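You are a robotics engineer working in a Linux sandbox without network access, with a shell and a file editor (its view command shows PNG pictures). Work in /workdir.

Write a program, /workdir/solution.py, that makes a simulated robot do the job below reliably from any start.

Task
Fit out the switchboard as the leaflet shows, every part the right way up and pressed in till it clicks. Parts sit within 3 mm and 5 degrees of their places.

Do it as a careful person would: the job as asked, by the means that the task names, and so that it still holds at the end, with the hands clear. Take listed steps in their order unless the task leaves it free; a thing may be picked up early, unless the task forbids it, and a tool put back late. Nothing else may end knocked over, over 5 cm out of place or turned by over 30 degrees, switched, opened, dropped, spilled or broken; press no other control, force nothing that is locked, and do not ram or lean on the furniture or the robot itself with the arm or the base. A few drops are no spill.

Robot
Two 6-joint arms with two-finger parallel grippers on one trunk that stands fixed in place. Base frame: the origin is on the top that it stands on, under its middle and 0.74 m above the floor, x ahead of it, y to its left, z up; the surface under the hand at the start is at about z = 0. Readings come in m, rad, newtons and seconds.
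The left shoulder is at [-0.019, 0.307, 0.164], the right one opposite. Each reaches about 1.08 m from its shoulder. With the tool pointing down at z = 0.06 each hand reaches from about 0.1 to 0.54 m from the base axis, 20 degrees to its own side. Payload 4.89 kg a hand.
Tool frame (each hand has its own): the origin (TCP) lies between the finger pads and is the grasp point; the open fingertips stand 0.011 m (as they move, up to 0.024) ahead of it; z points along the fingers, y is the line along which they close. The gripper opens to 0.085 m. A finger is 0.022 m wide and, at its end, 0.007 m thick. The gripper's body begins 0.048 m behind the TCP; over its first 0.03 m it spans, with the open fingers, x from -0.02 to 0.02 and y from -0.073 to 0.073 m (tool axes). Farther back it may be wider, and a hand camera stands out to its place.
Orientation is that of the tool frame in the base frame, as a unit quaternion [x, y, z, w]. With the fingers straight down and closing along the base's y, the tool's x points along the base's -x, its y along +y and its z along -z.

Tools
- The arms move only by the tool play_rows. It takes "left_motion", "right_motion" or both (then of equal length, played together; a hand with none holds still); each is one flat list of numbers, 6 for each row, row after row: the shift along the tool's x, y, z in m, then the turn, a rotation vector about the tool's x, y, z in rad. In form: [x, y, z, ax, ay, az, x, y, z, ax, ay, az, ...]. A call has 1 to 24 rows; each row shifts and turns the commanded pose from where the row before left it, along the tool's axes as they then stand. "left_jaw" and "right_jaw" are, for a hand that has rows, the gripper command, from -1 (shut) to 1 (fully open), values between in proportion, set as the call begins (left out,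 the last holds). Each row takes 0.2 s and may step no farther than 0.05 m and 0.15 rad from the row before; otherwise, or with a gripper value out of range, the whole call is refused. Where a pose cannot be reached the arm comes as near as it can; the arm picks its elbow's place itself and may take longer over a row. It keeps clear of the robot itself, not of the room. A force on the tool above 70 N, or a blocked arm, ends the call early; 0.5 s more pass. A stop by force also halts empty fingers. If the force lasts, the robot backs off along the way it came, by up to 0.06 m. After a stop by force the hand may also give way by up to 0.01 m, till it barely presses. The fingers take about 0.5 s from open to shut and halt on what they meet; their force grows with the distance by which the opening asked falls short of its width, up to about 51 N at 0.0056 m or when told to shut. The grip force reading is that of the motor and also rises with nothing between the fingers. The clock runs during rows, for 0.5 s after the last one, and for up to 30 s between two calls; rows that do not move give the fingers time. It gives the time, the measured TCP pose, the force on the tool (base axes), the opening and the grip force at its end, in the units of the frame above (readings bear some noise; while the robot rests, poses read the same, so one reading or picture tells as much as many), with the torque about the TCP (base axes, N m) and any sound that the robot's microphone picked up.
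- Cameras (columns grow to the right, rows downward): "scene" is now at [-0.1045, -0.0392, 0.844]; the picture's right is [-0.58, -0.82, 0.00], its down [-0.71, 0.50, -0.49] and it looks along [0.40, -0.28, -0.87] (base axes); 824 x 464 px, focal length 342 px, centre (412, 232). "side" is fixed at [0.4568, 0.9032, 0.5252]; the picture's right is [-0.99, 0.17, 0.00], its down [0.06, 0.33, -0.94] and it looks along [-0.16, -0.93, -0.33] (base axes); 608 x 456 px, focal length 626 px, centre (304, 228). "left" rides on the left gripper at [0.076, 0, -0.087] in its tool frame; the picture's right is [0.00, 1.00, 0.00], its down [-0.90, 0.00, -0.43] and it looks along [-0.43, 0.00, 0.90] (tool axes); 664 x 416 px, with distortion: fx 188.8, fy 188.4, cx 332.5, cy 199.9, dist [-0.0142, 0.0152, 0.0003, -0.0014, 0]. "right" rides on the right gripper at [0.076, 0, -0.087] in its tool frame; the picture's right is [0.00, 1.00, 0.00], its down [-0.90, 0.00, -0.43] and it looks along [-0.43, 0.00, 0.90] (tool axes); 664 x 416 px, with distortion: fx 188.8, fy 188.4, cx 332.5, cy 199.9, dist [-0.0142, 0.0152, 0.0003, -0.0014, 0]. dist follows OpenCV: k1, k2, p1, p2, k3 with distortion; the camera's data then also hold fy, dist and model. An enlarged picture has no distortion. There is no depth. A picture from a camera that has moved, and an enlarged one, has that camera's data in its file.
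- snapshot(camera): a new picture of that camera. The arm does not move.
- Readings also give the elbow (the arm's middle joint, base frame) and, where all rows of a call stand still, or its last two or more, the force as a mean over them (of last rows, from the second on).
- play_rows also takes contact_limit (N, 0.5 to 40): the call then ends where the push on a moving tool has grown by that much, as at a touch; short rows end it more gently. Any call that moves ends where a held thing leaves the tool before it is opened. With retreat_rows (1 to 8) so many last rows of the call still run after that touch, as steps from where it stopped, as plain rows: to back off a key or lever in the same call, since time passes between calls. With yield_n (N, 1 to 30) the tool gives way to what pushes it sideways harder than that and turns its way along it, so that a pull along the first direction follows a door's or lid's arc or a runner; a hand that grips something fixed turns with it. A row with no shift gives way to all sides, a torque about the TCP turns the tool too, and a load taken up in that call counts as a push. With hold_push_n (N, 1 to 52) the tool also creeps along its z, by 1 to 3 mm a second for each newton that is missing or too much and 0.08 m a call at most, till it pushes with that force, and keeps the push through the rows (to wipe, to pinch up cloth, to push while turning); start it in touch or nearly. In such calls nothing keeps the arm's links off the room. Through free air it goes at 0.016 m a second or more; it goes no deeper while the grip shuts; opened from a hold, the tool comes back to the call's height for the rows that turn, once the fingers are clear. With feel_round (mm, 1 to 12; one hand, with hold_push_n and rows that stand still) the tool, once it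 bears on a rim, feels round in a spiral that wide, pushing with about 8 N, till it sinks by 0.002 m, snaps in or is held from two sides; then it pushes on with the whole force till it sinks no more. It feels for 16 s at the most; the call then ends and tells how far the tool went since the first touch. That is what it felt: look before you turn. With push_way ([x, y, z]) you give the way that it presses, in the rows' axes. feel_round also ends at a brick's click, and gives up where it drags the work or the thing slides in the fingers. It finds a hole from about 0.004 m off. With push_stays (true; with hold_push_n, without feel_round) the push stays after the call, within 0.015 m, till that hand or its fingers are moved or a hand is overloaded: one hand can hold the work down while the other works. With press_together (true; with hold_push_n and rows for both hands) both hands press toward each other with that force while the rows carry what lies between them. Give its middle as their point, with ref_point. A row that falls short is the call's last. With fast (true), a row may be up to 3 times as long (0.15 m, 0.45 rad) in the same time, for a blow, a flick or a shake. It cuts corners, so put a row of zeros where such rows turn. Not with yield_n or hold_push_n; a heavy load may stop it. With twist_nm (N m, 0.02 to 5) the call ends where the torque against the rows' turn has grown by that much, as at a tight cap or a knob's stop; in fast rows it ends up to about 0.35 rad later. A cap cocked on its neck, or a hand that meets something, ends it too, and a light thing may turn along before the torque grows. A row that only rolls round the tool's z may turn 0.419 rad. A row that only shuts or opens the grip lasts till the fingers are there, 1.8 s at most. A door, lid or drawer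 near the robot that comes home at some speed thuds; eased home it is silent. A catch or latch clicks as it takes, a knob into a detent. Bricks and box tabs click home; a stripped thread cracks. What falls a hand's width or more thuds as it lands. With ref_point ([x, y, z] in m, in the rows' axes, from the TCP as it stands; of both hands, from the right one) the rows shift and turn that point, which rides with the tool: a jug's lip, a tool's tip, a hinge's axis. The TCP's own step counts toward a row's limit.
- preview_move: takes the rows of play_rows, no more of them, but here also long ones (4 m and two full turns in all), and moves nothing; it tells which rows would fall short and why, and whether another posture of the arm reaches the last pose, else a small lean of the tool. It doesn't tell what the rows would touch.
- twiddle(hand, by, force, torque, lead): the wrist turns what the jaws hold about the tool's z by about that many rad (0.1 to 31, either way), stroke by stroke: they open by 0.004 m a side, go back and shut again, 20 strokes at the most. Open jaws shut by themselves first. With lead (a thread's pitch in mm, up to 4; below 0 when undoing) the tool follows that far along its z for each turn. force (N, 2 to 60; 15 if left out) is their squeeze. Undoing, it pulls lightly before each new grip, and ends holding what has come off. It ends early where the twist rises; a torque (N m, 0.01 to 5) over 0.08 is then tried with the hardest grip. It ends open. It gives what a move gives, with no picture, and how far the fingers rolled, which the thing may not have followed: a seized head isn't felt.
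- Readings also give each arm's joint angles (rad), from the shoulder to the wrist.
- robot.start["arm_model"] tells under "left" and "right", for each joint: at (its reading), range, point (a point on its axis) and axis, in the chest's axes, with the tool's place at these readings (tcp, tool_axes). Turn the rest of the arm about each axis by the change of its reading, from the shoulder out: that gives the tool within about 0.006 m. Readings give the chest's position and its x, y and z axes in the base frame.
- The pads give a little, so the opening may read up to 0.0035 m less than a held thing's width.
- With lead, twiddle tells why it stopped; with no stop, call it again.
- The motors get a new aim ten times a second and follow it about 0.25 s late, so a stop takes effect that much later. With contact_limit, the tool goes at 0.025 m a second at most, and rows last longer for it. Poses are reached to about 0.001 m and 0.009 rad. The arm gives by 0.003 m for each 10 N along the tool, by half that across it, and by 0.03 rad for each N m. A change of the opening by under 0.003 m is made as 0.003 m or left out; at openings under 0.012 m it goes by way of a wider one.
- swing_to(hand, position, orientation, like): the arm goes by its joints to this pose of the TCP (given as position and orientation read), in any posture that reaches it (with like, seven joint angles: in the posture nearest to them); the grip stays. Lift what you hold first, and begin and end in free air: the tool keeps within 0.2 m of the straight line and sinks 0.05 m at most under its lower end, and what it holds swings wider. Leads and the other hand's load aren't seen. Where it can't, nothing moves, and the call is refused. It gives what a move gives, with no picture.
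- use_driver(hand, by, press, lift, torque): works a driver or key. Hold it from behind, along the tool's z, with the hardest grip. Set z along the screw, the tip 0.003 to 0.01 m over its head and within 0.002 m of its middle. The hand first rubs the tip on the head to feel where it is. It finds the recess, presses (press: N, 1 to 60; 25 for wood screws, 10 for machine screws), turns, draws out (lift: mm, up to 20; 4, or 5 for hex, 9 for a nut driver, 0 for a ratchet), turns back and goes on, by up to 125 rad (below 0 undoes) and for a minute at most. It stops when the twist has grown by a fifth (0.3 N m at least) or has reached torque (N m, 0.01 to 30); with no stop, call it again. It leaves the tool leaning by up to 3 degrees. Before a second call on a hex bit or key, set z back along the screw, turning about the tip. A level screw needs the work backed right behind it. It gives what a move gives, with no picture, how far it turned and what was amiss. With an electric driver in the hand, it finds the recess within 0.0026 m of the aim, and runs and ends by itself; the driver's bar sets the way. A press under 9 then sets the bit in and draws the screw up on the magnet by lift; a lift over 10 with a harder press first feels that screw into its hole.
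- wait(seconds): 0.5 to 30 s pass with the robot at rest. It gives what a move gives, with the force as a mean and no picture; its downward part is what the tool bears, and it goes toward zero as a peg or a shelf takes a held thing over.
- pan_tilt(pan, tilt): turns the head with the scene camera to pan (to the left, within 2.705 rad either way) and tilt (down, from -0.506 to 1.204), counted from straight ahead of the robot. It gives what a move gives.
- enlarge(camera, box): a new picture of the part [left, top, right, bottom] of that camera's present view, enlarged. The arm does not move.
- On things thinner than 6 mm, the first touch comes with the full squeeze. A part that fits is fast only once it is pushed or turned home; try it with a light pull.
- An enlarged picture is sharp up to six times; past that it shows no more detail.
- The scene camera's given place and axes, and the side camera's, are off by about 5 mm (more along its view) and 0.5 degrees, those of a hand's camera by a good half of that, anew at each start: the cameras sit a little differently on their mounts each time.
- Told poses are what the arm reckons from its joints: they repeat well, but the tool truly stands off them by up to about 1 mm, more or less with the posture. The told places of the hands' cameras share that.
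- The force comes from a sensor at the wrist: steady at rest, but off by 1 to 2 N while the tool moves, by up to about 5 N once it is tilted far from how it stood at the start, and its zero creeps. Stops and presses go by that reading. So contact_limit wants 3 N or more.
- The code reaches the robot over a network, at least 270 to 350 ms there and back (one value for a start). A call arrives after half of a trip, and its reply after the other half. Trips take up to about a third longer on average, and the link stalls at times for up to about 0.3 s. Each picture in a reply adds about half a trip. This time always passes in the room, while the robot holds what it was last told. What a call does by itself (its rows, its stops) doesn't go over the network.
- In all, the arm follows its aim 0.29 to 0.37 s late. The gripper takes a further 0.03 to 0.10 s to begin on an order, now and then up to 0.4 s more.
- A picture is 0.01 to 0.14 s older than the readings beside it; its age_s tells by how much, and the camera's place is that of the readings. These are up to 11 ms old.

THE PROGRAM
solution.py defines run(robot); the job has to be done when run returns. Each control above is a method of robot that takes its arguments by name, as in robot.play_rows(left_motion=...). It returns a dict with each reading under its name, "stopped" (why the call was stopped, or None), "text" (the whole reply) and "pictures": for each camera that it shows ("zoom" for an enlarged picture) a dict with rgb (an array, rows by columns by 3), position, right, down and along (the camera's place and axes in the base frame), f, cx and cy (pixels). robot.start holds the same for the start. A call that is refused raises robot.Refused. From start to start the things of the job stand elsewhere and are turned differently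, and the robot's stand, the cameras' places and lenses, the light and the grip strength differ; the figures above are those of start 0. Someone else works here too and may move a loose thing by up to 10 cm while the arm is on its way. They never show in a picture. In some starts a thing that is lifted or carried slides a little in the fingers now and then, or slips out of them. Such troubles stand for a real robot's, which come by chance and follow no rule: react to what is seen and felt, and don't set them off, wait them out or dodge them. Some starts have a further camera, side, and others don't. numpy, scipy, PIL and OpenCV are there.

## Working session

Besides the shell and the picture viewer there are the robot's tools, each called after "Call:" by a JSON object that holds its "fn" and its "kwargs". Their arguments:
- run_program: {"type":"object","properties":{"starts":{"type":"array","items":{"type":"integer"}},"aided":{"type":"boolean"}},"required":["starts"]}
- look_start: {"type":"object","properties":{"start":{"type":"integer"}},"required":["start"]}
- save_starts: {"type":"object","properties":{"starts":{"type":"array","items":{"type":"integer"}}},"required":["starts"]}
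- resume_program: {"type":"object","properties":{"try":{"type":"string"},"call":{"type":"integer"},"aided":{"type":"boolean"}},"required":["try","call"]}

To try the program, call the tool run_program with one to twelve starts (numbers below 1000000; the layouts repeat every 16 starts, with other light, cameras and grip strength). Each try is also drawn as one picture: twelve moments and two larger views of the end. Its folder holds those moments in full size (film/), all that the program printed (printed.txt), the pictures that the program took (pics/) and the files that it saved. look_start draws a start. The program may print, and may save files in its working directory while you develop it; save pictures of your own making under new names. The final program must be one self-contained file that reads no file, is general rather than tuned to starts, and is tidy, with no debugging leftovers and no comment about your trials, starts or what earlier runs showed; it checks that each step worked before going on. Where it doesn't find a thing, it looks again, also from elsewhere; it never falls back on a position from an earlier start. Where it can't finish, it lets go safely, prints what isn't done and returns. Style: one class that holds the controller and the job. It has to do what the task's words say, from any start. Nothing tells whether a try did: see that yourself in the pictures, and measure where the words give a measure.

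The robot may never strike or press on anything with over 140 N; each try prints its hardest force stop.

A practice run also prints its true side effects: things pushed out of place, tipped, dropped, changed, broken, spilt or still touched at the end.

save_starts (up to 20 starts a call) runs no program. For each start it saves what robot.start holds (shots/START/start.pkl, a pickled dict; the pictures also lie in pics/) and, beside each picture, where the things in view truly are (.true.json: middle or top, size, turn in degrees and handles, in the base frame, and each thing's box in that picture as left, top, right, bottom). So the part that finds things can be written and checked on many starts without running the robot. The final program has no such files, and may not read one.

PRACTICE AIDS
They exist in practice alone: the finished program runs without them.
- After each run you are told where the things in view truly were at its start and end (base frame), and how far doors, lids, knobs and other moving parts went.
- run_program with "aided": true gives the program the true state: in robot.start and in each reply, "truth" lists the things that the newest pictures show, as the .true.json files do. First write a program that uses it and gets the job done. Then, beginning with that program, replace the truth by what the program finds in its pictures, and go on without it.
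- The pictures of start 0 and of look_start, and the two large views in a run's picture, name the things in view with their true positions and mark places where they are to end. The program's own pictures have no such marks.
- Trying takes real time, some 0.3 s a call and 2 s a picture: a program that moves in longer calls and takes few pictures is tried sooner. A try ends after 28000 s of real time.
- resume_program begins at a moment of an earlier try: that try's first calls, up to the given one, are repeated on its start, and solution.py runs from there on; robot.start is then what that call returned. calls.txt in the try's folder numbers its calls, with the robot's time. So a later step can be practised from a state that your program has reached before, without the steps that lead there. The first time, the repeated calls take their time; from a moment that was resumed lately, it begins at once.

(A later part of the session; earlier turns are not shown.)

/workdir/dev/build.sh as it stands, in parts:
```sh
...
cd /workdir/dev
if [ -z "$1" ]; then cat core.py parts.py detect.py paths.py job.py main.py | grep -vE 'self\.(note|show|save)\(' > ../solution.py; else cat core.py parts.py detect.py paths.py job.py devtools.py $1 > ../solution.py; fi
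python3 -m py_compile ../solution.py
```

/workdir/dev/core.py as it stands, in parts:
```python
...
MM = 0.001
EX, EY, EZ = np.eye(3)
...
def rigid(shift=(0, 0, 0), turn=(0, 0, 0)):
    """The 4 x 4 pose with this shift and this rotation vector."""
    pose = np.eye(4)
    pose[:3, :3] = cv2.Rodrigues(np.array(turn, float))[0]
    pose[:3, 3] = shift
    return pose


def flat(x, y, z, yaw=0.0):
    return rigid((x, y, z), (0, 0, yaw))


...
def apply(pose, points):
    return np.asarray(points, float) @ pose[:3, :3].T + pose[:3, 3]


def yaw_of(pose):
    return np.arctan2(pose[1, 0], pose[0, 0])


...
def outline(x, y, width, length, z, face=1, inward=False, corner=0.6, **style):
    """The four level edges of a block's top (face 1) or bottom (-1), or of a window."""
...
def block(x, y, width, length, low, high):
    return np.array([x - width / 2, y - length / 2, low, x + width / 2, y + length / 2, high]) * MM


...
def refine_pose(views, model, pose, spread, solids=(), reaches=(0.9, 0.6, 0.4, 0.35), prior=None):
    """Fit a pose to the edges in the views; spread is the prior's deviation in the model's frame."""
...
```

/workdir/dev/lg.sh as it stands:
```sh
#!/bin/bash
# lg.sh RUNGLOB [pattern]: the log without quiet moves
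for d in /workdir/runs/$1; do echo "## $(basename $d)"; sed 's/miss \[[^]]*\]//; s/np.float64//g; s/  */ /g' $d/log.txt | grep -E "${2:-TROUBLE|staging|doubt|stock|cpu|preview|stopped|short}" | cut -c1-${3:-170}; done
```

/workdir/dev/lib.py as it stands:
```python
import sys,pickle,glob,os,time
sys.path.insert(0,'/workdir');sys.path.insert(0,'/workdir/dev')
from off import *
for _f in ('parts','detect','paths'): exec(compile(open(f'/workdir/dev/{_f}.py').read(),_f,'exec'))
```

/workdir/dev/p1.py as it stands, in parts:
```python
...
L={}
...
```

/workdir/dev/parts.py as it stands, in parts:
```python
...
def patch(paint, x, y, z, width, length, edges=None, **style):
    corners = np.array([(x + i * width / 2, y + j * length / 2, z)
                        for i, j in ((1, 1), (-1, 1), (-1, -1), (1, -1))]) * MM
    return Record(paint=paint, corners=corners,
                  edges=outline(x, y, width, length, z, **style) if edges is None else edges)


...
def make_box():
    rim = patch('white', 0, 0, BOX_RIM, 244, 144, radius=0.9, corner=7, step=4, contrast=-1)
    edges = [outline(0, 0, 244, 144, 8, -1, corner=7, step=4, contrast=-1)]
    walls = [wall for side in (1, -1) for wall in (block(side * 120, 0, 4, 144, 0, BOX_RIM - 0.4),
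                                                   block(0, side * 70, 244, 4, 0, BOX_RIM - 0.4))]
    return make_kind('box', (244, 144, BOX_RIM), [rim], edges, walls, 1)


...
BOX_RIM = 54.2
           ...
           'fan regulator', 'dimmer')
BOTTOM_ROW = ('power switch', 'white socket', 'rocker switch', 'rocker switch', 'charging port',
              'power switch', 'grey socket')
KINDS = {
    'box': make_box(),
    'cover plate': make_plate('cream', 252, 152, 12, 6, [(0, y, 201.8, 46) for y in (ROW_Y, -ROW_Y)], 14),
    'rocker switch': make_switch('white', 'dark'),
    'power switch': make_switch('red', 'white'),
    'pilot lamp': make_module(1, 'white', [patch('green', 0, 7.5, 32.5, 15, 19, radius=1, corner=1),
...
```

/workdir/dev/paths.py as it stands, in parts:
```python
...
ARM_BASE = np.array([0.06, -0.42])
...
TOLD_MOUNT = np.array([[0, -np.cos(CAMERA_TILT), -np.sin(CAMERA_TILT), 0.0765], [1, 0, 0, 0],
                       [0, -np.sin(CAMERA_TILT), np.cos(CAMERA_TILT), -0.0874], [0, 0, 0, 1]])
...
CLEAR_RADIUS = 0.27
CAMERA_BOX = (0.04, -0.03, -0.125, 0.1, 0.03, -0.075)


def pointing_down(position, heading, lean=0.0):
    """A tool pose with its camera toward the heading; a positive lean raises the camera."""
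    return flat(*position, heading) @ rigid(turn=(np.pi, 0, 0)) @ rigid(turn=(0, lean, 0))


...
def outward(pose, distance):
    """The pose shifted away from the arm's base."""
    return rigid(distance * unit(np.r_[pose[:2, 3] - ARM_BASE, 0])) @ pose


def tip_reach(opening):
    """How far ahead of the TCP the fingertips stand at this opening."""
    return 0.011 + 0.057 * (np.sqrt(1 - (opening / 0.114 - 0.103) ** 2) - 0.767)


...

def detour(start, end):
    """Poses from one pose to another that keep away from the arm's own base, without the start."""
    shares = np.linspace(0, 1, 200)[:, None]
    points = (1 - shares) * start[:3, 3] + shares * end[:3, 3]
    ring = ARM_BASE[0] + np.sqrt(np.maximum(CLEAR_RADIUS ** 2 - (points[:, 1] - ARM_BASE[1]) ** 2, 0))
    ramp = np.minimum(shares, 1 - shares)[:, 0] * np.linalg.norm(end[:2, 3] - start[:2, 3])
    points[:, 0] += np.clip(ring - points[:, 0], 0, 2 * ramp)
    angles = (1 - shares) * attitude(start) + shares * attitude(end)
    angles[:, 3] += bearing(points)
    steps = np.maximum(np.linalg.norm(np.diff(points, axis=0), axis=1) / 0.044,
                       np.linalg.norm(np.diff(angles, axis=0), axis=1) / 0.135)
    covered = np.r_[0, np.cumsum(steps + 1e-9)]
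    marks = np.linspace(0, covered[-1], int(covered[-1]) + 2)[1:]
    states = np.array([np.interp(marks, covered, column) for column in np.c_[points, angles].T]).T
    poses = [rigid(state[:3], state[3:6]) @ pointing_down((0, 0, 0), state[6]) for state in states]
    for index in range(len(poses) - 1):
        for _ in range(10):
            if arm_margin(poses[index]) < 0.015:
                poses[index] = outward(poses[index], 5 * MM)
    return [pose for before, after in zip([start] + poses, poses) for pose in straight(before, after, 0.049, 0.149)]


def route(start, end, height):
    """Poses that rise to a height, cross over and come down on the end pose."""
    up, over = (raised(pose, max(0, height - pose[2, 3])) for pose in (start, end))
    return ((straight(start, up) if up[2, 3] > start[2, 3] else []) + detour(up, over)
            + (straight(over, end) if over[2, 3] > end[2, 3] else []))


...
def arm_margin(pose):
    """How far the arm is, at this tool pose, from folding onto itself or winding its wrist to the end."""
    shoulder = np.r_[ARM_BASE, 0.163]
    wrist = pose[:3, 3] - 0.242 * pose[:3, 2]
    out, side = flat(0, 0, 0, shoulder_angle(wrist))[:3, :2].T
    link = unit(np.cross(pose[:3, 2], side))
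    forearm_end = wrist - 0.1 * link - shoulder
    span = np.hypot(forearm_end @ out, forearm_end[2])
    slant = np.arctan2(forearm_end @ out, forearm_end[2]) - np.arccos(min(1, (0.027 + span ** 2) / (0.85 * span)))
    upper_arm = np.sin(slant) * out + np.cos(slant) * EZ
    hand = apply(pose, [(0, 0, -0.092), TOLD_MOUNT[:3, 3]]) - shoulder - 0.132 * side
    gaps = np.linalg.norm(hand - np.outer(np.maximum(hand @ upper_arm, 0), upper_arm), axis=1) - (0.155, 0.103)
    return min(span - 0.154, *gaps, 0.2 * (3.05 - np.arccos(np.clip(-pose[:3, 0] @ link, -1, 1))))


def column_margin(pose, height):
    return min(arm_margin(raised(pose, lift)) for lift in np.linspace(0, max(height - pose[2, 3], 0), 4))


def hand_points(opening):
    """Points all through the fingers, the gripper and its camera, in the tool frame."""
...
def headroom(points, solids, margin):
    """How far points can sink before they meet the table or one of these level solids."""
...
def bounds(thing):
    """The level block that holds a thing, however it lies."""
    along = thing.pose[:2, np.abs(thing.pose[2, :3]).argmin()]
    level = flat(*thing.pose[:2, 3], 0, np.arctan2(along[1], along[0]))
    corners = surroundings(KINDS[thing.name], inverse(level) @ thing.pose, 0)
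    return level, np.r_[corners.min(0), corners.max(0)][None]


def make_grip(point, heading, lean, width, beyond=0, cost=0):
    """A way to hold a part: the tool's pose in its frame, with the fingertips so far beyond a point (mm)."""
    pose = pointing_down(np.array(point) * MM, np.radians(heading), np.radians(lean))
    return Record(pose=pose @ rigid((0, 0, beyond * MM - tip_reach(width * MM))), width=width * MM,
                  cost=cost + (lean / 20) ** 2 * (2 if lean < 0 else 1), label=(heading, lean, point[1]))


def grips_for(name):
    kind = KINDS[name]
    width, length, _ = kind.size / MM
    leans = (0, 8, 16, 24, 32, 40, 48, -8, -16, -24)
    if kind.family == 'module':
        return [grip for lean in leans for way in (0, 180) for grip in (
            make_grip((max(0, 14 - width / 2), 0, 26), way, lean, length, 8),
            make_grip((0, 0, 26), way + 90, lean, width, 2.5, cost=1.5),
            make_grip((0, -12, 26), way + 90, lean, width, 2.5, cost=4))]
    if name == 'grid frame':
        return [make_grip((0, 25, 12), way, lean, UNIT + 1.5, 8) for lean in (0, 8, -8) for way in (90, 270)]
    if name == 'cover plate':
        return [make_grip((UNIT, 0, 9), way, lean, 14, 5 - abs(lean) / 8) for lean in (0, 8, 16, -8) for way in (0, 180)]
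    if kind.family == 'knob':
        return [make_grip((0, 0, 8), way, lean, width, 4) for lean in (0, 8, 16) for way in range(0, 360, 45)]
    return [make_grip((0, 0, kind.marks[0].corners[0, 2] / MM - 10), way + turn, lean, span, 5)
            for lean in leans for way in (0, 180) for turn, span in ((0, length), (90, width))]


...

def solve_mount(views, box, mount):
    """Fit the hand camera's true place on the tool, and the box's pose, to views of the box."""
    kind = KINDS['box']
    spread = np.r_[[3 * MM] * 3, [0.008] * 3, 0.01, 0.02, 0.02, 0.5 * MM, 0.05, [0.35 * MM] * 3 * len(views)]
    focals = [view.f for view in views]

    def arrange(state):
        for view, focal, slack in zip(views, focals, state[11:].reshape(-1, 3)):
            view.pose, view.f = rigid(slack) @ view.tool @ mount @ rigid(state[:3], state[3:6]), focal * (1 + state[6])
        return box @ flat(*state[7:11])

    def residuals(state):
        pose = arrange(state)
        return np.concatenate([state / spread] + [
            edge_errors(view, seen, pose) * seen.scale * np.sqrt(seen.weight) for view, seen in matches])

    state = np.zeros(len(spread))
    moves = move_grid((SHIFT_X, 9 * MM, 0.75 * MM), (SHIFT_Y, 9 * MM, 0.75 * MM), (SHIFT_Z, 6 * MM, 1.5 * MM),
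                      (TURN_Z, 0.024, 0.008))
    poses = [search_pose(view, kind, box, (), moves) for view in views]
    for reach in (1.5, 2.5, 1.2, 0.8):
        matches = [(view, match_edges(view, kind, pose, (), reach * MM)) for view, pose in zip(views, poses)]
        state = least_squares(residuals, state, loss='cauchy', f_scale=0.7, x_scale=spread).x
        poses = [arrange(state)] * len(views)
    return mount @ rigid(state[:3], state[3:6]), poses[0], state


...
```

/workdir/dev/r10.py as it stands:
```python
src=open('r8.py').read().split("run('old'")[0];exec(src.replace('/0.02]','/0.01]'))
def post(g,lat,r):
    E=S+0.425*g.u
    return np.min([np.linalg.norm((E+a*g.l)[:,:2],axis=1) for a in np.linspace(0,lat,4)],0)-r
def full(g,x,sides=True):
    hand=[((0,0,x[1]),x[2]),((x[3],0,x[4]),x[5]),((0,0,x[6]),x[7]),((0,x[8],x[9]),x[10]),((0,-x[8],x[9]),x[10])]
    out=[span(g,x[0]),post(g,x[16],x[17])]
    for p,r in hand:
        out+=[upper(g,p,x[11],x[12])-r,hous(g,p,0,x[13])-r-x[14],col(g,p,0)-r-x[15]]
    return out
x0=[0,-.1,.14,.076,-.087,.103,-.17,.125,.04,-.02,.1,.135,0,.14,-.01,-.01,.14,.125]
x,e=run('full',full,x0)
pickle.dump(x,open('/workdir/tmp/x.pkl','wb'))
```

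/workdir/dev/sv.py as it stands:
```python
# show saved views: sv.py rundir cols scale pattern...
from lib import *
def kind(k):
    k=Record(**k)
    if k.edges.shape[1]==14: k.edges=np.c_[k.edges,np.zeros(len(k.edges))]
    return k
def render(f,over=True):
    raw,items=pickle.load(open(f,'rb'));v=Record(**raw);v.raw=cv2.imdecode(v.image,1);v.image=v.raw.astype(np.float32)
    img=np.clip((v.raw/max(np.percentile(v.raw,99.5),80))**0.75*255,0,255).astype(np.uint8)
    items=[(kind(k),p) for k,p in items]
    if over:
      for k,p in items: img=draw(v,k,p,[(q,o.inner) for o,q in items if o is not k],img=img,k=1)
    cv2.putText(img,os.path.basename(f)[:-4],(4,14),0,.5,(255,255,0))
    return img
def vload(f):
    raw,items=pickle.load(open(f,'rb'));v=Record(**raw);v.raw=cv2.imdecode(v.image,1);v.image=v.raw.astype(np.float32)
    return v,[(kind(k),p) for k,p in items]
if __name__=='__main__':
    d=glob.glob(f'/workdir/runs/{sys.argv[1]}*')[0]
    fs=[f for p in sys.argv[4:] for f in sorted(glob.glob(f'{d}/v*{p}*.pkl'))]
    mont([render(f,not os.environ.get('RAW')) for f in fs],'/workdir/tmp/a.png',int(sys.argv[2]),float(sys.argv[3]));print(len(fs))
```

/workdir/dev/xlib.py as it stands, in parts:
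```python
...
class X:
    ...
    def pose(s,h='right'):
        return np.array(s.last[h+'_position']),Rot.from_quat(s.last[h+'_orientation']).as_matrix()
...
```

```bash
cd /workdir/dev; cat e10.py; cat p1.py; cat r11.py; ./lg.sh '026_start20' '.' 230 | sed -n '/^\[17[6-9]/,/^\[203/p' | head -50
```

```text
def run(robot):
    s = Dev(robot); s.park_left(); s.move(raised(s.aim, max(0.34 - s.aim[2, 3], 0.01)))
    s.held = None
    seed = int(abs(robot.start['right_position'][0] * 1e4 + robot.start['left_position'][1] * 1e4))
    rng = np.random.default_rng(seed); out = []
    s.note = lambda *a: None
    for opening in (0.031, 0.054):
      s.travel(pointing_down((0.42, -0.42, 0.2), np.pi), opening)
      n = 0
      while n < 350:
        r, b, z = rng.uniform(0.09, 0.27), rng.uniform(-1.3, 1.3), rng.uniform(0.025, 0.17)
        pose = pointing_down((0.06 + r * np.cos(b), -0.42 + r * np.sin(b), z), rng.uniform(0, 2 * np.pi), np.radians(rng.uniform(-25, 65))) @ rigid(turn=(rng.normal(0, 0.15), 0, 0))
        if not -0.01 < arm_margin(pose) < 0.03 or arm_margin(outward(pose, 0.1)) < 0.04: continue
        way = route(s.aim, outward(pose, 0.1), 0.2)
        way = way[::-int(np.ceil(len(way) / 12))][::-1] + [outward(pose, d * MM) for d in (70, 50, 40, 30, 20, 10, 0, -10, -20, -30, -40, -50)]
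        try: text = robot.preview_move(right_motion=rows_between([s.aim] + way))['text']
        except robot.Refused as e: text = 'REFUSED ' + str(e)
        out.append((way, text, opening)); n += 1
    pickle.dump(out, open('probe.pkl', 'wb'))
from lib import *
import json
L={}
for st in range(16):
    d={}
    for f in glob.glob(f'/workdir/shots/{st}/**/*.true.json',recursive=True):
        j=json.load(open(f));j=j if isinstance(j,list) else j.get('things',j)
        for t in j: d[(t['name'],tuple(t['centre']))]=t
    L[st]=list(d.values())
if __name__=='__main__':
  for st in L:
    c={t['name']:t['centre'] for t in L[st]};print(st,len(L[st]),c.get('grid frame'),c.get('cover plate'),end=' ');ys=[t['centre'][1] for t in L[st]];print(min(ys),max(ys))
  for by in (-0.40,-0.45,-0.50):
    box=flat(0.272,by,0,-np.pi/2);print('box',by)
    obs=[(box,np.array([.244,.144,.058]))]
    for name,x,y in slots():
        goal=box@flat(x*MM,y*MM,0.036);o=[]
        for g in grips_for(name):
            T=goal@g.pose;short=max(0,1*MM-headroom(apply(T,hand_points(g.width+4*MM)),obs,.7*MM))
            m=column_margin(raised(T,short-0.01),0.125)
            if m>0.006 and short<0.015:o.append((g.cost,g.label,round(22-short*1e3),round(m*1e3)))
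        obs.append((goal,KINDS[name].size))
        if y<0 or by==-0.4:print(name[:8],len(o),[v[1:] for v in sorted(o)[:7]])
src=open('r10.py').read().split("x0=[")[0];exec(src)
def compact(g,x):
    hand=[((0,0,x[1]),x[2]),((x[3],0,x[4]),x[5]),((0,0,x[6]),x[7])]
    out=[span(g,x[0]),post(g,0.138,x[9])]
    for p,r in hand:
        out+=[upper(g,p,x[8],0)-r,hous(g,p,0,x[8])-r-x[10]]
    return out
x,e=run('compact',compact,[0,-.1,.16,.076,-.11,.12,-.01,.13,.135,.09,0])
def compact2(g,x):
    hand=[((0,0,x[1]),x[2]),((x[3],0,x[4]),x[5]),((0,0,x[6]),x[7])]
    out=[span(g,x[0])]
    for p,r in hand:
        out+=[upper(g,p,x[8],0)-r,hous(g,p,0,x[8])-r]
    return out
x,e=run('compact2',compact2,[0,-.1,.16,.076,-.11,.12,-.01,.13,.135])
st=rigid(np.array([154.04,-533.81,123.87])*MM,np.radians([39.56,6.39,0]))@pointing_down((0,0,0),np.radians(115))
print(np.array(compact2(geo([st]),x)).T*1e3)
PP=geo([w for way,t in old for w in way[:(int(re.search(r'short: row (\d+)',t)[1])-1 if 'short' in t else len(way))][-3:]])
print('old positives',np.percentile(np.min(compact2(PP,x),0),[0,1,5,25])*1e3)
NN=geo([way[int(re.search(r'short: row (\d+)',t)[1])-1] for way,t in old if 'short' in t and 'body' in t])
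print('old negatives',np.percentile(np.min(compact2(NN,x),0),[50,75,90,95,99])*1e3)
[176 322] play 1 {'right_jaw': 0.15294117647058814} F [-1.0, -0.7, -0.4] open 0.0496 
[177 323] play 1 {} F [-0.1, -0.4, -1.0] open 0.0496 
[178 323] anchor [-0.14 0.12 -0.09] [ 0.11 0.79 -0.79] 0.79 260
[178 323] loose [ 0.47 0.22 1.66 3.64 -2.77 -11.38] [(0.96), (0.96), (0.51)] 0.73
[179 328] play 13 {'right_jaw': -0.6235294117647059} F [0.1, -0.3, -0.3] open 0.0164 
[180 329] play 4 {} F [-0.2, -0.7, -0.1] open 0.0164 
[181 331] play 4 {} F [-2.9, 1.5, 12.2] open 0.0164 
[182 333] play 4 {} F [-5.7, 2.9, 21.6] open 0.0168 
[183 335] play 4 {} F [-9.8, 6.7, 32.3] open 0.0147 heard: snap
[183 335] pressed -1.04 [-9.8, 6.7, 32.3] True
[184 336] play 1 {} F [0.4, -0.1, -0.9] open 0.0172 stopped in row 1 (right hand): the held thing left the tool; the commanded pose is now the measured one
[184 336] TEXT stopped in row 1 (right hand): the held thing left the tool; the commanded pose is now the measured one | 
[184 336] TROUBLE the hand was stopped
[185 338] play 1 {} F [0.5, -0.3, -1.0] open 0.0172 
[186 339] play 1 {'right_jaw': -0.4541176470588236} F [0.7, -0.2, -0.9] open 0.0231 
[187 340] play 1 {} F [0.6, -0.1, -1.1] open 0.0231 
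[187 340] == 6 fan regulator
[187 340] SAVED 07
[187 340] == 7 dimmer
[190 346] play 18 {'right_jaw': 0.2705882352941176} F [0.5, -1.1, -0.8] open 0.054 
[191 346] pick dimmer (0, 0, 0) [-0.09 0.56 -1. -0. -0. -1.64] 0.74 0.63
[192 350] play 2 {'contact_limit': 8} F [-1.0, -0.3, -0.2] open 0.054 
[193 352] play 1 {'right_jaw': -1.0} F [-0.1, 0.0, 0.5] open 0.0447 
[194 353] play 2 {} F [-0.2, -0.2, -1.6] open 0.0447 
[195 353] held [-0.21 -0.13 0.92 1.42 0.55 0.73] 0.81 160
[196 358] play 16 {} F [-0.3, 0.1, -1.5] open 0.0447 
[197 358] doubt 0.2
[198 359] play 1 {} F [-0.3, -0.5, -1.4] open 0.0447 
[200 361] play 1 {} F [-0.4, -0.5, -1.0] open 0.0447 
[201 361] held [ 0.34 0.14 -3.73 11.54 2.12 -3.25] 0.77 322
[201 361] anchor [-0.06 0.03 -0.3 ] [ 0.05 0.82 -1.09] 0.75 202
[201 361] at [ 0.22 -0.08 32.61 12.51 4.63 -8.37]
[202 363] play 1 {} F [-0.3, -0.7, -1.0] open 0.0447 
[203 367] play 16 {'contact_limit': 6} F [-0.6, -0.2, -0.6] open 0.0447 
```

```bash
cd /workdir/dev; cat r6.py; sed -n 1,31p r5.py; cat kin.py
```

```text
from r5 import *
G=geo([b[0] for b in B]);P=geo([p for p,_ in POS])
def pt(g,p): return g.T[:,:3,:3]@np.array(p)+g.T[:,:3,3]-S
def upper(g,p,lat,s0):
    q=pt(g,p)-lat*g.l; return np.linalg.norm(q-np.clip((q*g.u).sum(1),s0,0.425)[:,None]*g.u,axis=1)
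def upper_seg(g,z0,z1,lat,s0): return np.min([upper(g,(0,0,z),lat,s0) for z in np.linspace(z0,z1,6)],0)
def hous(g,p,a,b):
    q=pt(g,p); return np.linalg.norm(q-np.clip((q*g.l).sum(1),a,b)[:,None]*g.l,axis=1)
def col(g,p,top):
    q=pt(g,p); return np.linalg.norm(q-np.minimum(q[:,2],top)[:,None]*EZ,axis=1)
def run(name,terms,x0):
    def res(x):
        return np.r_[np.min(terms(G,x),0)/0.002,np.minimum(np.min(terms(P,x),0)+0.004,0)/0.002,(x-x0)/0.05]
    x0=np.array(x0);x=x0.copy()
    for fs in (5,1.5): x=least_squares(res,x,loss='soft_l1',f_scale=fs,x_scale=0.01).x
    M=np.array(terms(G,x));m=M.min(0)
    print(name,np.round(x*1e3),'\n  pct',np.percentile(m,[1,5,25,50,75,95,99,100])*1e3,np.bincount(M.argmin(0)))
    return x,M
span=lambda g,x:(2.772-g.j3)*.39+x
if __name__=='__main__':
  run('capsule+cam',lambda g,x:[span(g,x[0]),upper_seg(g,x[1],x[2],x[3],x[4])-x[5],upper(g,(x[7],0,x[8]),x[3],x[4])-x[6]],[0,-.11,-.03,.135,0,.15,.103,.076,-.087])
  run('3 spheres',lambda g,x:[span(g,x[0]),upper(g,(0,0,x[1]),x[3],x[4])-x[5],upper(g,(0,0,x[2]),x[3],x[4])-x[9],upper(g,(x[7],0,x[8]),x[3],x[4])-x[6]],[0,-.1,-.0,.135,0,.15,.103,.076,-.087,.11])
  run('3 spheres+col',lambda g,x:[span(g,x[0]),upper(g,(0,0,x[1]),x[3],x[4])-x[5],upper(g,(0,0,x[2]),x[3],x[4])-x[9],upper(g,(x[7],0,x[8]),x[3],x[4])-x[6],col(g,(0,0,x[10]),0)-x[11],col(g,(0,0,x[12]),0)-x[13]],[0,-.1,-.0,.135,0,.15,.103,.076,-.087,.11,0,.11,-.09,.15])
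  run('sides',lambda g,x:[span(g,x[0]),upper(g,(0,0,x[1]),x[3],x[4])-x[5],upper(g,(0,0,x[2]),x[3],x[4])-x[9],upper(g,(x[7],0,x[8]),x[3],x[4])-x[6],col(g,(0,0,x[10]),0)-x[11],np.minimum(*[upper(g,(0,s*x[12],x[13]),x[3],x[4]) for s in (1,-1)])-x[14]],[0,-.1,-.0,.135,0,.15,.103,.076,-.087,.11,0,.11,.04,-.04,.11])
from lib import *
import re
from scipy.optimize import minimize
exec(open('/workdir/dev/kin.py').read())
data=[]
for f in glob.glob('/workdir/runs/027*/probe.pkl'): data+=pickle.load(open(f,'rb'))
old,_=pickle.load(open(glob.glob('/workdir/runs/016*/probe.pkl')[0],'rb'))
S=np.array([0.06,-0.42,0.163])
B=[];POS=[];other=0
for way,text,op in data:
    if 'REFUSED' in text: other+=1;continue
    k=int(re.search(r'short: row (\d+)',text)[1])-1 if 'short' in text else len(way)
    n0=len(way)-12
    if k<n0+1: other+=1;continue
    POS+=[(w,op) for w in way[max(n0,k-2):k]]
    if k<len(way):
        m=re.search(r'short by ([\d.]+) m and ([\d.]+) rad',text)
        if 'robot\'s body' not in text: other+=1;continue
        B.append((outward(way[k],float(m[1])),op,float(m[1]),float(m[2]),way[k]))
def geo(Ts):
    Q=np.array([joints_for(t[:3,3],t[:3,:3],False) for t in Ts]);j1,j2,j3=Q[:,0],Q[:,1],Q[:,3]
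    o=np.c_[np.cos(j1),np.sin(j1),0*j1];l=np.c_[-np.sin(j1),np.cos(j1),0*j1];u=np.sin(j2)[:,None]*o+np.cos(j2)[:,None]*EZ
    return Record(T=np.array(Ts),Q=Q,o=o,l=l,u=u,j3=j3)
if __name__=='__main__':
    print(len(data),len(B),len(POS),other)
    print(np.histogram([b[2] for b in B],bins=[0,.002,.004,.006,.008,.01,.012,.015,.02,.05])[0],np.histogram([b[3] for b in B],bins=[0,.001,.01,.03,.1,1])[0])
    m=np.array([arm_margin(b[4]) for b in B]);print('model margin at first short row',np.percentile(m,[1,10,25,50,75,90,99])*1e3)
    m=np.array([arm_margin(b[0]) for b in B]);print('model margin at boundary',np.percentile(m,[1,10,25,50,75,90,99])*1e3)
    for op in (0.031,0.054): print(op,np.percentile([arm_margin(b[0]) for b in B if b[1]==op],[10,50,90])*1e3)
    import collections
    print(collections.Counter(re.sub(r'[-\d.]+','#',t[t.find('('):])[:70] for w,t,o in data).most_common(6))
def joints_for(p,R,flip):
    z=R[:,2];w=p-0.242*z-np.array([0.06,-0.42,0.163])
    j1=np.arctan2(w[1],w[0])-np.arcsin(min(1,0.134/np.hypot(w[0],w[1])))
    out=np.array([np.cos(j1),np.sin(j1),0]);lat=np.array([-np.sin(j1),np.cos(j1),0])
    link=np.cross(z,lat);link/=np.linalg.norm(link)
    if flip: link=-link
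    e=w-0.1*link;rho,h=e@out,e[2];d=np.hypot(rho,h)
    j3=np.pi-np.arccos(np.clip((0.425**2+0.392**2-d*d)/(2*0.425*0.392),-1,1))
    j2=np.arctan2(rho,h)-np.arccos(np.clip((0.425**2+d*d-0.392**2)/(2*0.425*d),-1,1))
    j4=j2+j3+np.arctan2(link[2],link@out);j4=(j4+1.3)%(2*np.pi)-1.3
    j5=np.arccos(z@lat)*(-1 if flip else 1)
    j6=-np.arctan2(R[:,0]@np.cross(z,link),-R[:,0]@link)
    return np.array([j1,j2,0,j3,j4,j5,j6])
```

```bash
cd /workdir/dev; grep -h '\] pick ' ../runs/026*/log.txt | sed 's/np.float64//g' | awk '{print $4, $(NF-1), $NF}' | sort -k2 -n | head -24 | tr '\n' ';'; echo; grep -h '\] pick ' ../runs/026*/log.txt | awk '$NF!="None"{print $4, $(NF-1), $NF}' | sort -k3 -g | head -24 | tr '\n' ';'; echo; grep -h '\] loose ' ../runs/026*/log.txt | sed 's/np.float64//g; s/  */ /g' | awk '{print $0}' | python3 -c "
import sys,re
R=[]
for l in sys.stdin:
    n=re.findall(r'-?\d+\.?\d*(?:e-?\d+)?|None',l); R.append((max(map(float,n[8:11])),n[11][:5],n[2:8]))
for r in sorted(R)[:10]: print(r)
import numpy as np
A=np.array([[float(x) for x in r[2]] for r in R if r[0]>0.6]);print(len(A),np.percentile(A,[2,10,50,90,98],axis=0))
"; ./lg.sh '026_start25' 'TROUBLE|left the|==' 150 | head -20;  grep -l 'left the tool' ../runs/02[3-6]*/log.txt
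```

```text
grid 0.26 0.12183425969018505;fan 0.6 0.32;blue 0.68 None;grid 0.68 0.37;grid 0.7 0.29;grid 0.7 0.34;grid 0.7 0.35;grid 0.72 0.34;night 0.73 0.54;dimmer 0.74 0.63;grid 0.74 0.39;night 0.74 0.52;blue 0.75 None;grid 0.76 0.34;night 0.76 0.52;night 0.76 0.53;charging 0.77 0.58;charging 0.77 0.71;grid 0.77 0.34;charging 0.78 0.56;grid 0.78 0.34;grid 0.78 0.34;grid 0.79 0.35;dimmer 0.8 0.76;
pilot 1.0 0.031225428202392144;pilot 1.0 0.041060098267671825;pilot 1.0 0.049199060150312036;pilot 1.0 0.049909446371761985;pilot 1.0 0.06307053705497644;pilot 1.0 0.0747790959166482;pilot 1.0 0.07698661326029865;pilot 1.0 0.0795653476742493;pilot 0.99 0.07976179254958021;pilot 1.0 0.08775373350715146;grid 0.26 0.12183425969018505;grid 0.7 0.29;fan 0.6 0.32;grid 0.7 0.34;grid 0.72 0.34;grid 0.76 0.34;grid 0.77 0.34;grid 0.78 0.34;grid 0.78 0.34;grid 0.7 0.35;grid 0.79 0.35;grid 0.68 0.37;grid 0.74 0.39;grid 0.83 0.39;
(0.47, '0.55', ['0.06', '-0.65', '6.55', '28.7', '-11.81', '-2.55'])
(0.56, '0.86', ['-0.43', '0.34', '1.96', '-1.04', '5.48', '-3.69'])
(0.63, '0.76', ['-0.05', '0.22', '1.85', '0.25', '-4.68', '3.01'])
(0.63, '0.76', ['-0.19', '0.02', '1.78', '3.07', '-4.67', '-0.96'])
(0.63, '0.79', ['-0.08', '0.15', '1.89', '3.18', '-7.39', '-7.16'])
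(0.63, '0.82', ['-0.25', '0.04', '1.52', '3.1', '-9.92', '-0.72'])
(0.64, '0.77', ['-0.08', '0.22', '1.73', '1.07', '-4.26', '6.45'])
(0.66, '0.78', ['0.22', '0.14', '1.71', '1.', '-6.95', '-6.6'])
(0.7, '0.44', ['-0.3', '-0.01', '0.61', '-3.02', '9.07', '2.02'])
(0.7, '0.87', ['-0.75', '-0.24', '2.02', '3.63', '1.41', '8.12'])
83 [[ -0.7116  -0.562    0.5884 -11.9708 -10.8064 -19.3032]
 [ -0.47    -0.278    0.87    -3.412   -7.874   -7.992 ]
 [  0.04     0.04     1.61     1.2      0.28    -0.96  ]
 [  0.434    0.25     3.028   10.618    9.674    6.386 ]
 [  0.5072   0.4136   4.6228  16.044   12.2088  12.1792]]
## 026_start25
[18 34] == 0 grid frame
[35 78] TROUBLE it caught on the way in
[37 80] == 0 grid frame
[50 98] TROUBLE it caught on the way in
[52 100] == 0 grid frame
[61 114] TROUBLE it caught on the way in
[68 123] == 0 grid frame
[87 151] TROUBLE it caught on the way in
[89 153] == 0 grid frame
[100 169] TROUBLE it caught on the way in
[102 171] == 0 grid frame
[111 185] TROUBLE it caught on the way in
[118 195] == 0 grid frame
[135 221] TROUBLE it caught on the way in
[137 223] == 0 grid frame
[150 241] TROUBLE it caught on the way in
[152 243] == 0 grid frame
[161 257] TROUBLE it caught on the way in
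[168 267] == 0 grid frame
../runs/026_start20/log.txt
```

```bash
cd /workdir/dev; grep -H 'slipped\|left the\|thud' ../runs/0[12]*/log.txt | cut -c1-220 | head; for d in ../runs/026*; do echo $(basename $d) $(grep -c '\] pick ' $d/log.txt) $(grep '\] held ' $d/log.txt | sed 's/\[/ /g; s/\]/ /g' | awk '{z=$6; if (z<-1.5 || z>2.5) printf "%s:%s ", $1, z}'); done
```

```text
../runs/026_start20/log.txt:[184 336] play 1 {} miss [-0.35 -0.22 -0.68  0.47 -0.27 -3.66] F [0.4, -0.1, -0.9] open 0.0172 stopped in row 1 (right hand): the held thing left the tool; the commanded pose is now the measur
../runs/026_start20/log.txt:[184 336] TEXT stopped in row 1 (right hand): the held thing left the tool; the commanded pose is now the measured one | 
../runs/026_start23/log.txt:[292 529] play 1 {'right_jaw': 1.0} miss [-0.79 -0.91 -0.2  -2.14 -0.08 -2.55] F [-0.6, -2.2, -1.7] open 0.0851 heard: thud
026_start16 22 302:-1.97 304:-2.56 311:-2.83 318:-2.82 411:-1.78 487:-1.75 494:-1.79 501:-1.91 508:-1.69 528:-1.59 535:-1.83 555:-1.83 562:-1.76
026_start17 11
026_start18 23 321:-1.61 410:-1.59 412:-1.7 537:-1.66 544:-1.78
026_start20 17 201:-3.73 219:-1.74 221:-2.91 223:-3.45 400:-1.53 402:-2.9 404:-4.31 406:-5.99 412:-10.09 418:-13.67 424:-17.
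026_start22 22 104:-3.93 106:-4.02 292:-1.97 294:-3.03 301:-3. 326:-2.4 328:-2.68 454:-2.63 461:-2.75 468:-3.08 475:-3.02 495:-1.93 509:-1.93 529:-1.59 536:-2.17 543:-2.18
026_start23 12 202:-1.7 208:-1.91
026_start24 3
026_start25 4
```

```bash
cd /workdir/dev; cp paths.py paths_026.py; python3 - <<'EOF'
import re
p=open('paths.py').read()
p=p.replace("""CAMERA_BOX = (0.04, -0.03, -0.125, 0.1, 0.03, -0.075)
""","""CAMERA_BOX = (0.04, -0.03, -0.125, 0.1, 0.03, -0.075)
# Balls on the hand (middle, radius) that the robot keeps off the axes of its upper arm and its base.
HAND_BALLS = np.array([(0, 0, -0.097, 0.157), (0.071, 0, -0.108, 0.116), (0, 0.027, 0, 0.108), (0, -0.027, 0, 0.108)])
""")
p=p.replace("""    hand = apply(pose, [(0, 0, -0.092), TOLD_MOUNT[:3, 3]]) - shoulder - 0.132 * side
    gaps = np.linalg.norm(hand - np.outer(np.maximum(hand @ upper_arm, 0), upper_arm), axis=1) - (0.155, 0.103)
    return min(span - 0.154, *gaps, 0.2 * (3.05 - np.arccos(np.clip(-pose[:3, 0] @ link, -1, 1))))
""","""    balls = apply(pose, HAND_BALLS[:, :3]) - shoulder
    gaps = [np.linalg.norm(points - np.outer(np.maximum(points @ axis, 0), axis), axis=1) - HAND_BALLS[:, 3]
            for points, axis in ((balls - 0.134 * side, upper_arm), (balls, -EZ))]
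    return min(span - 0.154, np.min(gaps), 0.2 * (3.05 - np.arccos(np.clip(-pose[:3, 0] @ link, -1, 1))))
""")
p=p.replace('''def detour(start, end):
    """Poses from one pose to another that keep away from the arm's own base, without the start."""''','''def detour(start, end, margin):
    """Poses from one pose to another that keep the arm a margin from folding up, without the start."""''')
p=p.replace("""        for _ in range(10):
            if arm_margin(poses[index]) < 0.015:
                poses[index] = outward(poses[index], 5 * MM)
""","""        for _ in range(int(2 * margin / 0.005) + 4):
            if arm_margin(poses[index]) > margin:
                break
            poses[index] = outward(poses[index], 0.005)
""")
p=p.replace("def route(start, end, height):","def route(start, end, height, margin):").replace("detour(up, over)","detour(up, over, margin)")
p=p.replace('''    spread = np.r_[[3 * MM] * 3, [0.008] * 3, 0.01, 0.02, 0.02, 0.5 * MM, 0.05, [0.35 * MM] * 3 * len(views)]
    focals = [view.f for view in views]

    def arrange(state):
        for view, focal, slack in zip(views, focals, state[11:].reshape(-1, 3)):
            view.pose, view.f = rigid(slack) @ view.tool @ mount @ rigid(state[:3], state[3:6]), focal * (1 + state[6])
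        return box @ flat(*state[7:11])
''','''    spread = np.r_[[3 * MM] * 3, [0.008] * 3, 0.02, 0.02, 0.5 * MM, 0.05, [0.35 * MM] * 3 * len(views)]

    def arrange(state):
        for view, slack in zip(views, state[10:].reshape(-1, 3)):
            view.pose = rigid(slack) @ view.tool @ TOLD_MOUNT @ rigid(state[:3], state[3:6])
        return box @ flat(*state[6:10])
''')
p=p.replace("def solve_mount(views, box, mount):","def solve_mount(views, box):")
p=p.replace("""    return mount @ rigid(state[:3], state[3:6]), poses[0], state
""","""    support = min(refine_pose([view], kind, poses[0], [1e-5] * 6, reaches=(0.8,)).support for view in views)
    return Record(mount=TOLD_MOUNT @ rigid(state[:3], state[3:6]), box=poses[0], support=support)
""")
open('paths.py','w').write(p)
q=open('parts.py').read()
q=q.replace("patch('white', 0, 0, BOX_RIM, 244, 144,","patch('white', 0, 0, BOX_RIM, 244.6, 144.5,").replace("outline(0, 0, 244, 144, 8, -1,","outline(0, 0, 244.6, 144.5, 8, -1,")
open('parts.py','w').write(q)
EOF
cat b2.py | head -30; ls ../runs/026_start24 | grep -E 'box|sweep' | head -12
```

```text
from sv import *
sets=pickle.load(open('/workdir/tmp/boxsets.pkl','rb'))
def model(W,L,Z,r=0.9):
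    rim=outline(0,0,244,144,BOX_RIM,radius=r,corner=7,step=4,contrast=-1)
    rim[:,:3]+=rim[:,9:12]*np.array([W-244,L-144,0])/2*MM; rim[:,2]+=(Z-BOX_RIM)*MM
    return Record(family='box',edges=rim,inner=KINDS['box'].inner)
for free_f in (0,):
  for st,views,box in sets:
    for v in views: v.pose=v.tool@TOLD_MOUNT if False else v.pose
    mount=inverse(views[0].tool)@views[0].pose
    # told focal from picture data
    calls=open(f'/workdir/runs/026_start{st}/log.txt').read()
    import re
    m=re.search(r'mount \[([^\]]*)\]',calls); sc=float(m.group(1).split()[6])*1e-3
    focals=[v.f/(1+sc) for v in views]
    k0=model(244,144,BOX_RIM)
    matches=[(v,match_edges(v,k0,box,(),0.8*MM)) for v in views]
    spread=np.r_[[2.5*MM]*3,[0.006]*3,0.02,0.02,0.1*MM,0.05,3*MM,3*MM,1e-5,[0.35*MM]*3*len(views)]
    def res(s):
        out=[s/spread]
        pose=box@flat(0,0,-box[2,3])@flat(*s[6:10])
        for (v,seen),f,sl in zip(matches,focals,s[13:].reshape(-1,3)):
            v.pose=rigid(sl)@v.tool@TOLD_MOUNT@rigid(s[:3],s[3:6]);v.f=f
            side=k0.edges[seen.keep,9:12]
            q=Record(**vars(seen));q.points=seen.points+side*np.array([s[10],s[11],0])/2+EZ*s[12]
            out.append(edge_errors(v,q,pose)*seen.scale*np.sqrt(seen.weight))
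        return np.concatenate(out)
    r=least_squares(res,np.zeros(len(spread)),loss='cauchy',f_scale=0.7,x_scale=spread)
    s=r.x
    print(st,'mount',s[:6]*1e3,'box',twist(box@flat(*s[6:10]))[[0,1,5]]*1e3,'dW dL dZ',s[10:13]*1e3,'slack',np.abs(s[13:]).max()*1e3,round(r.cost,1))
v0004_001_sweep.pkl
v0006_002_sweep.pkl
v0008_003_sweep.pkl
v0010_004_sweep.pkl
v0012_005_sweep.pkl
v0018_006_box.pkl
v0018_007_box.pkl
v0018_008_box.pkl
v0018_009_box.pkl
v0018_010_box.pkl
v0082_026_sweep.pkl
v0084_027_sweep.pkl
```

```bash
cd /workdir/dev; python3 - <<'EOF'
p=open('paths.py').read()
old=p[p.index("def make_grip("):p.index("def grips_for(")]
new='''def make_grip(point, heading, lean, width, beyond=0, cost=0):
    """A way to hold a part: the tool's pose in its frame, with the fingertips so far beyond a point (mm)."""
    point = np.array(point) * MM
    pose = pointing_down(point, np.radians(heading), np.radians(lean))
    pose = pose @ rigid((0, 0, beyond * MM - tip_reach(width * MM)))
    return Record(pose=pose, approach=pose, point=point, width=width * MM, opening=(width + 9) * MM,
                  cost=cost + (lean / 20) ** 2 * (2 if lean < 0 else 1),
                  label=(heading, lean, *point[:2] / MM))


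def askew(grip, skew, roll):
    """The same hold, approached at a slant (degrees): the part turns square to the pads as they close."""
    turn = np.radians(skew * EZ + roll * np.cross(EZ, grip.pose[:3, 1]))
    return Record(**{**vars(grip), 'approach': rigid(grip.point, turn) @ rigid(-grip.point) @ grip.pose,
                     'opening': grip.opening + 0.4 * MM * (abs(skew) + abs(roll)),
                     'label': (*grip.label, skew, roll),
                     'cost': grip.cost + abs(skew) / 6 + abs(roll) / 3})


'''
p=p.replace(old,new)
p=p.replace("leans = (0, 8, 16, 24, 32, 40, 48, -8, -16, -24)","leans = (0, 8, 16, 24, 32, 40, 48, 56, -8, -16, -24)")
open('paths.py','w').write(p)
EOF
cat > p5.py <<'EOF'
from p1 import *
for st in L:
    c={t['name']:t['centre'] for t in L[st]};by=(c['grid frame'][1]+c['cover plate'][1])/2
    box=flat(0.272,by,0,-np.pi/2);things=[]
    for t in L[st]:
        n=t['name'].replace(' module','');n='white socket' if n=='socket' else n
        if n!='grid frame':things.append(Record(name=n,pose=flat(*t['centre'][:2],0,np.radians(t['yaw']))))
    obs=[(box,np.array([block(0,0,244,144,0,58),block(0,0,280,176,0,10)]))]
    for t in things:
        if KINDS[t.name].family!='module' or np.linalg.norm(t.pose[:2,3]-ARM_BASE)>0.19: continue
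        def rate(grips):
            out=[]
            for g in grips:
                T=t.pose@g.approach;m=column_margin(T,0.125)
                if m>-0.01: out.append((round(m*1e3),round(g.cost,1),tuple(int(x) for x in g.label),g,T))
            out.sort(key=lambda o:-o[0]);ok=[]
            for o in out:
                if headroom(apply(o[4],hand_points(o[3].opening)),obs+[bounds(x) for x in things if x is not t],2*MM)>2*MM: ok.append(o[:3])
                if len(ok)>2:break
            return ok
        a=rate(grips_for(t.name))
        print(st,t.name[:8],t.pose[:2,3]*1e3,round(np.degrees(yaw_of(t.pose))),a[:2])
        if not a or a[0][0]<12:
            print('     ',rate([askew(g,s,r) for g in grips_for(t.name) for s in (0,12,-12,24,-24) for r in (0,10,-10,20,-20)]))
EOF
time python3 p5.py
```

```text
1 pilot la [ 110. -586.] -99 [(50, 7.3, (270, 48, 0, 0)), (49, 7.8, (180, 56, 3, 0))]
2 pilot la [  89. -541.] -80 [(24, 7.8, (180, 56, 3, 0)), (20, 5.8, (180, 48, 3, 0))]
3 rocker s [ 143. -324.] -90 []
      [(21, 16.4, (0, 48, 3, 0, -24, 20)), (18, 14.7, (270, 32, 0, 0, 24, 20)), (17, 14.7, (0, 40, 3, 0, -24, 20))]
3 power sw [ 120. -573.] -107 [(49, 9.3, (270, 56, 0, 0)), (48, 7.3, (270, 48, 0, 0))]
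4 charging [ 116. -292.] -85 [(28, 5.8, (0, 48, 3, 0)), (26, 4.0, (0, 40, 3, 0))]
5 rocker s [ 165. -332.] -84 []
      [(22, 17.2, (270, 32, 0, -12, 24, 20)), (21, 11.0, (90, -24, 0, 0, 0, -20)), (14, 15.2, (270, 32, 0, -12, 12, 20))]
5 rocker s [  88. -557.] -56 [(37, 5.8, (180, 48, 3, 0)), (36, 4.0, (180, 40, 3, 0))]
6 rocker s [ 105. -271.] -123 [(35, 11.8, (90, 56, 0, -12)), (34, 9.8, (90, 48, 0, -12))]
6 rocker s [ 163. -526.] -89 [(26, 4.1, (270, 32, 0, 0)), (23, 8.0, (270, 40, 0, -12))]
7 rocker s [  99. -540.] -80 [(17, 5.8, (180, 48, 3, 0)), (12, 4.0, (180, 40, 3, 0))]
8 rocker s [ 159. -317.] -76 [(18, 7.8, (0, 56, 3, 0)), (17, 4.0, (0, 40, 3, 0))]
9 rocker s [ 208. -334.] -69 [(63, 9.3, (270, 56, 0, 0)), (59, 7.3, (270, 48, 0, 0))]
9 rocker s [ 123. -581.] -111 [(57, 5.5, (270, 40, 0, 0)), (47, 8.0, (270, 40, 0, -12))]
9 charging [ 107. -266.] -92 [(55, 5.8, (0, 48, 3, 0)), (53, 4.0, (0, 40, 3, 0))]
10 pilot la [ 130. -590.] -92 [(58, 5.8, (180, 48, 3, 0)), (55, 4.0, (180, 40, 3, 0))]
10 charging [ 145. -258.] -112 [(72, 5.8, (0, 48, 3, 0)), (67, 4.0, (0, 40, 3, 0))]
11 pilot la [  94. -538.] -64 [(26, 5.8, (180, 48, 3, 0)), (22, 4.0, (180, 40, 3, 0))]
11 rocker s [ 172. -572.] -63 [(74, 5.8, (180, 48, 3, 0)), (70, 4.0, (180, 40, 3, 0))]
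12 pilot la [ 151. -552.] -93 [(33, 8.0, (270, 40, 0, -12)), (28, 4.1, (270, 32, 0, 0))]
12 rocker s [ 144. -266.] -70 [(53, 4.0, (0, 40, 3, 0)), (36, 2.6, (0, 32, 3, 0))]
13 pilot la [ 118. -525.] -74 [(12, 7.8, (180, 56, 3, 0)), (8, 5.8, (180, 48, 3, 0))]
13 rocker s [ 114. -277.] -92 [(47, 7.8, (0, 56, 3, 0)), (46, 5.8, (0, 48, 3, 0))]
14 pilot la [ 108. -559.] -106 [(28, 5.5, (270, 40, 0, 0)), (19, 8.0, (270, 40, 0, -12))]
15 pilot la [ 133. -563.] -107 [(45, 5.5, (270, 40, 0, 0)), (37, 4.1, (270, 32, 0, 0))]
15 rocker s [  97. -265.] -67 [(44, 7.8, (0, 56, 3, 0)), (43, 5.8, (0, 48, 3, 0))]
real	0m2.953s
user	0m3.017s
sys	0m0.048s
```

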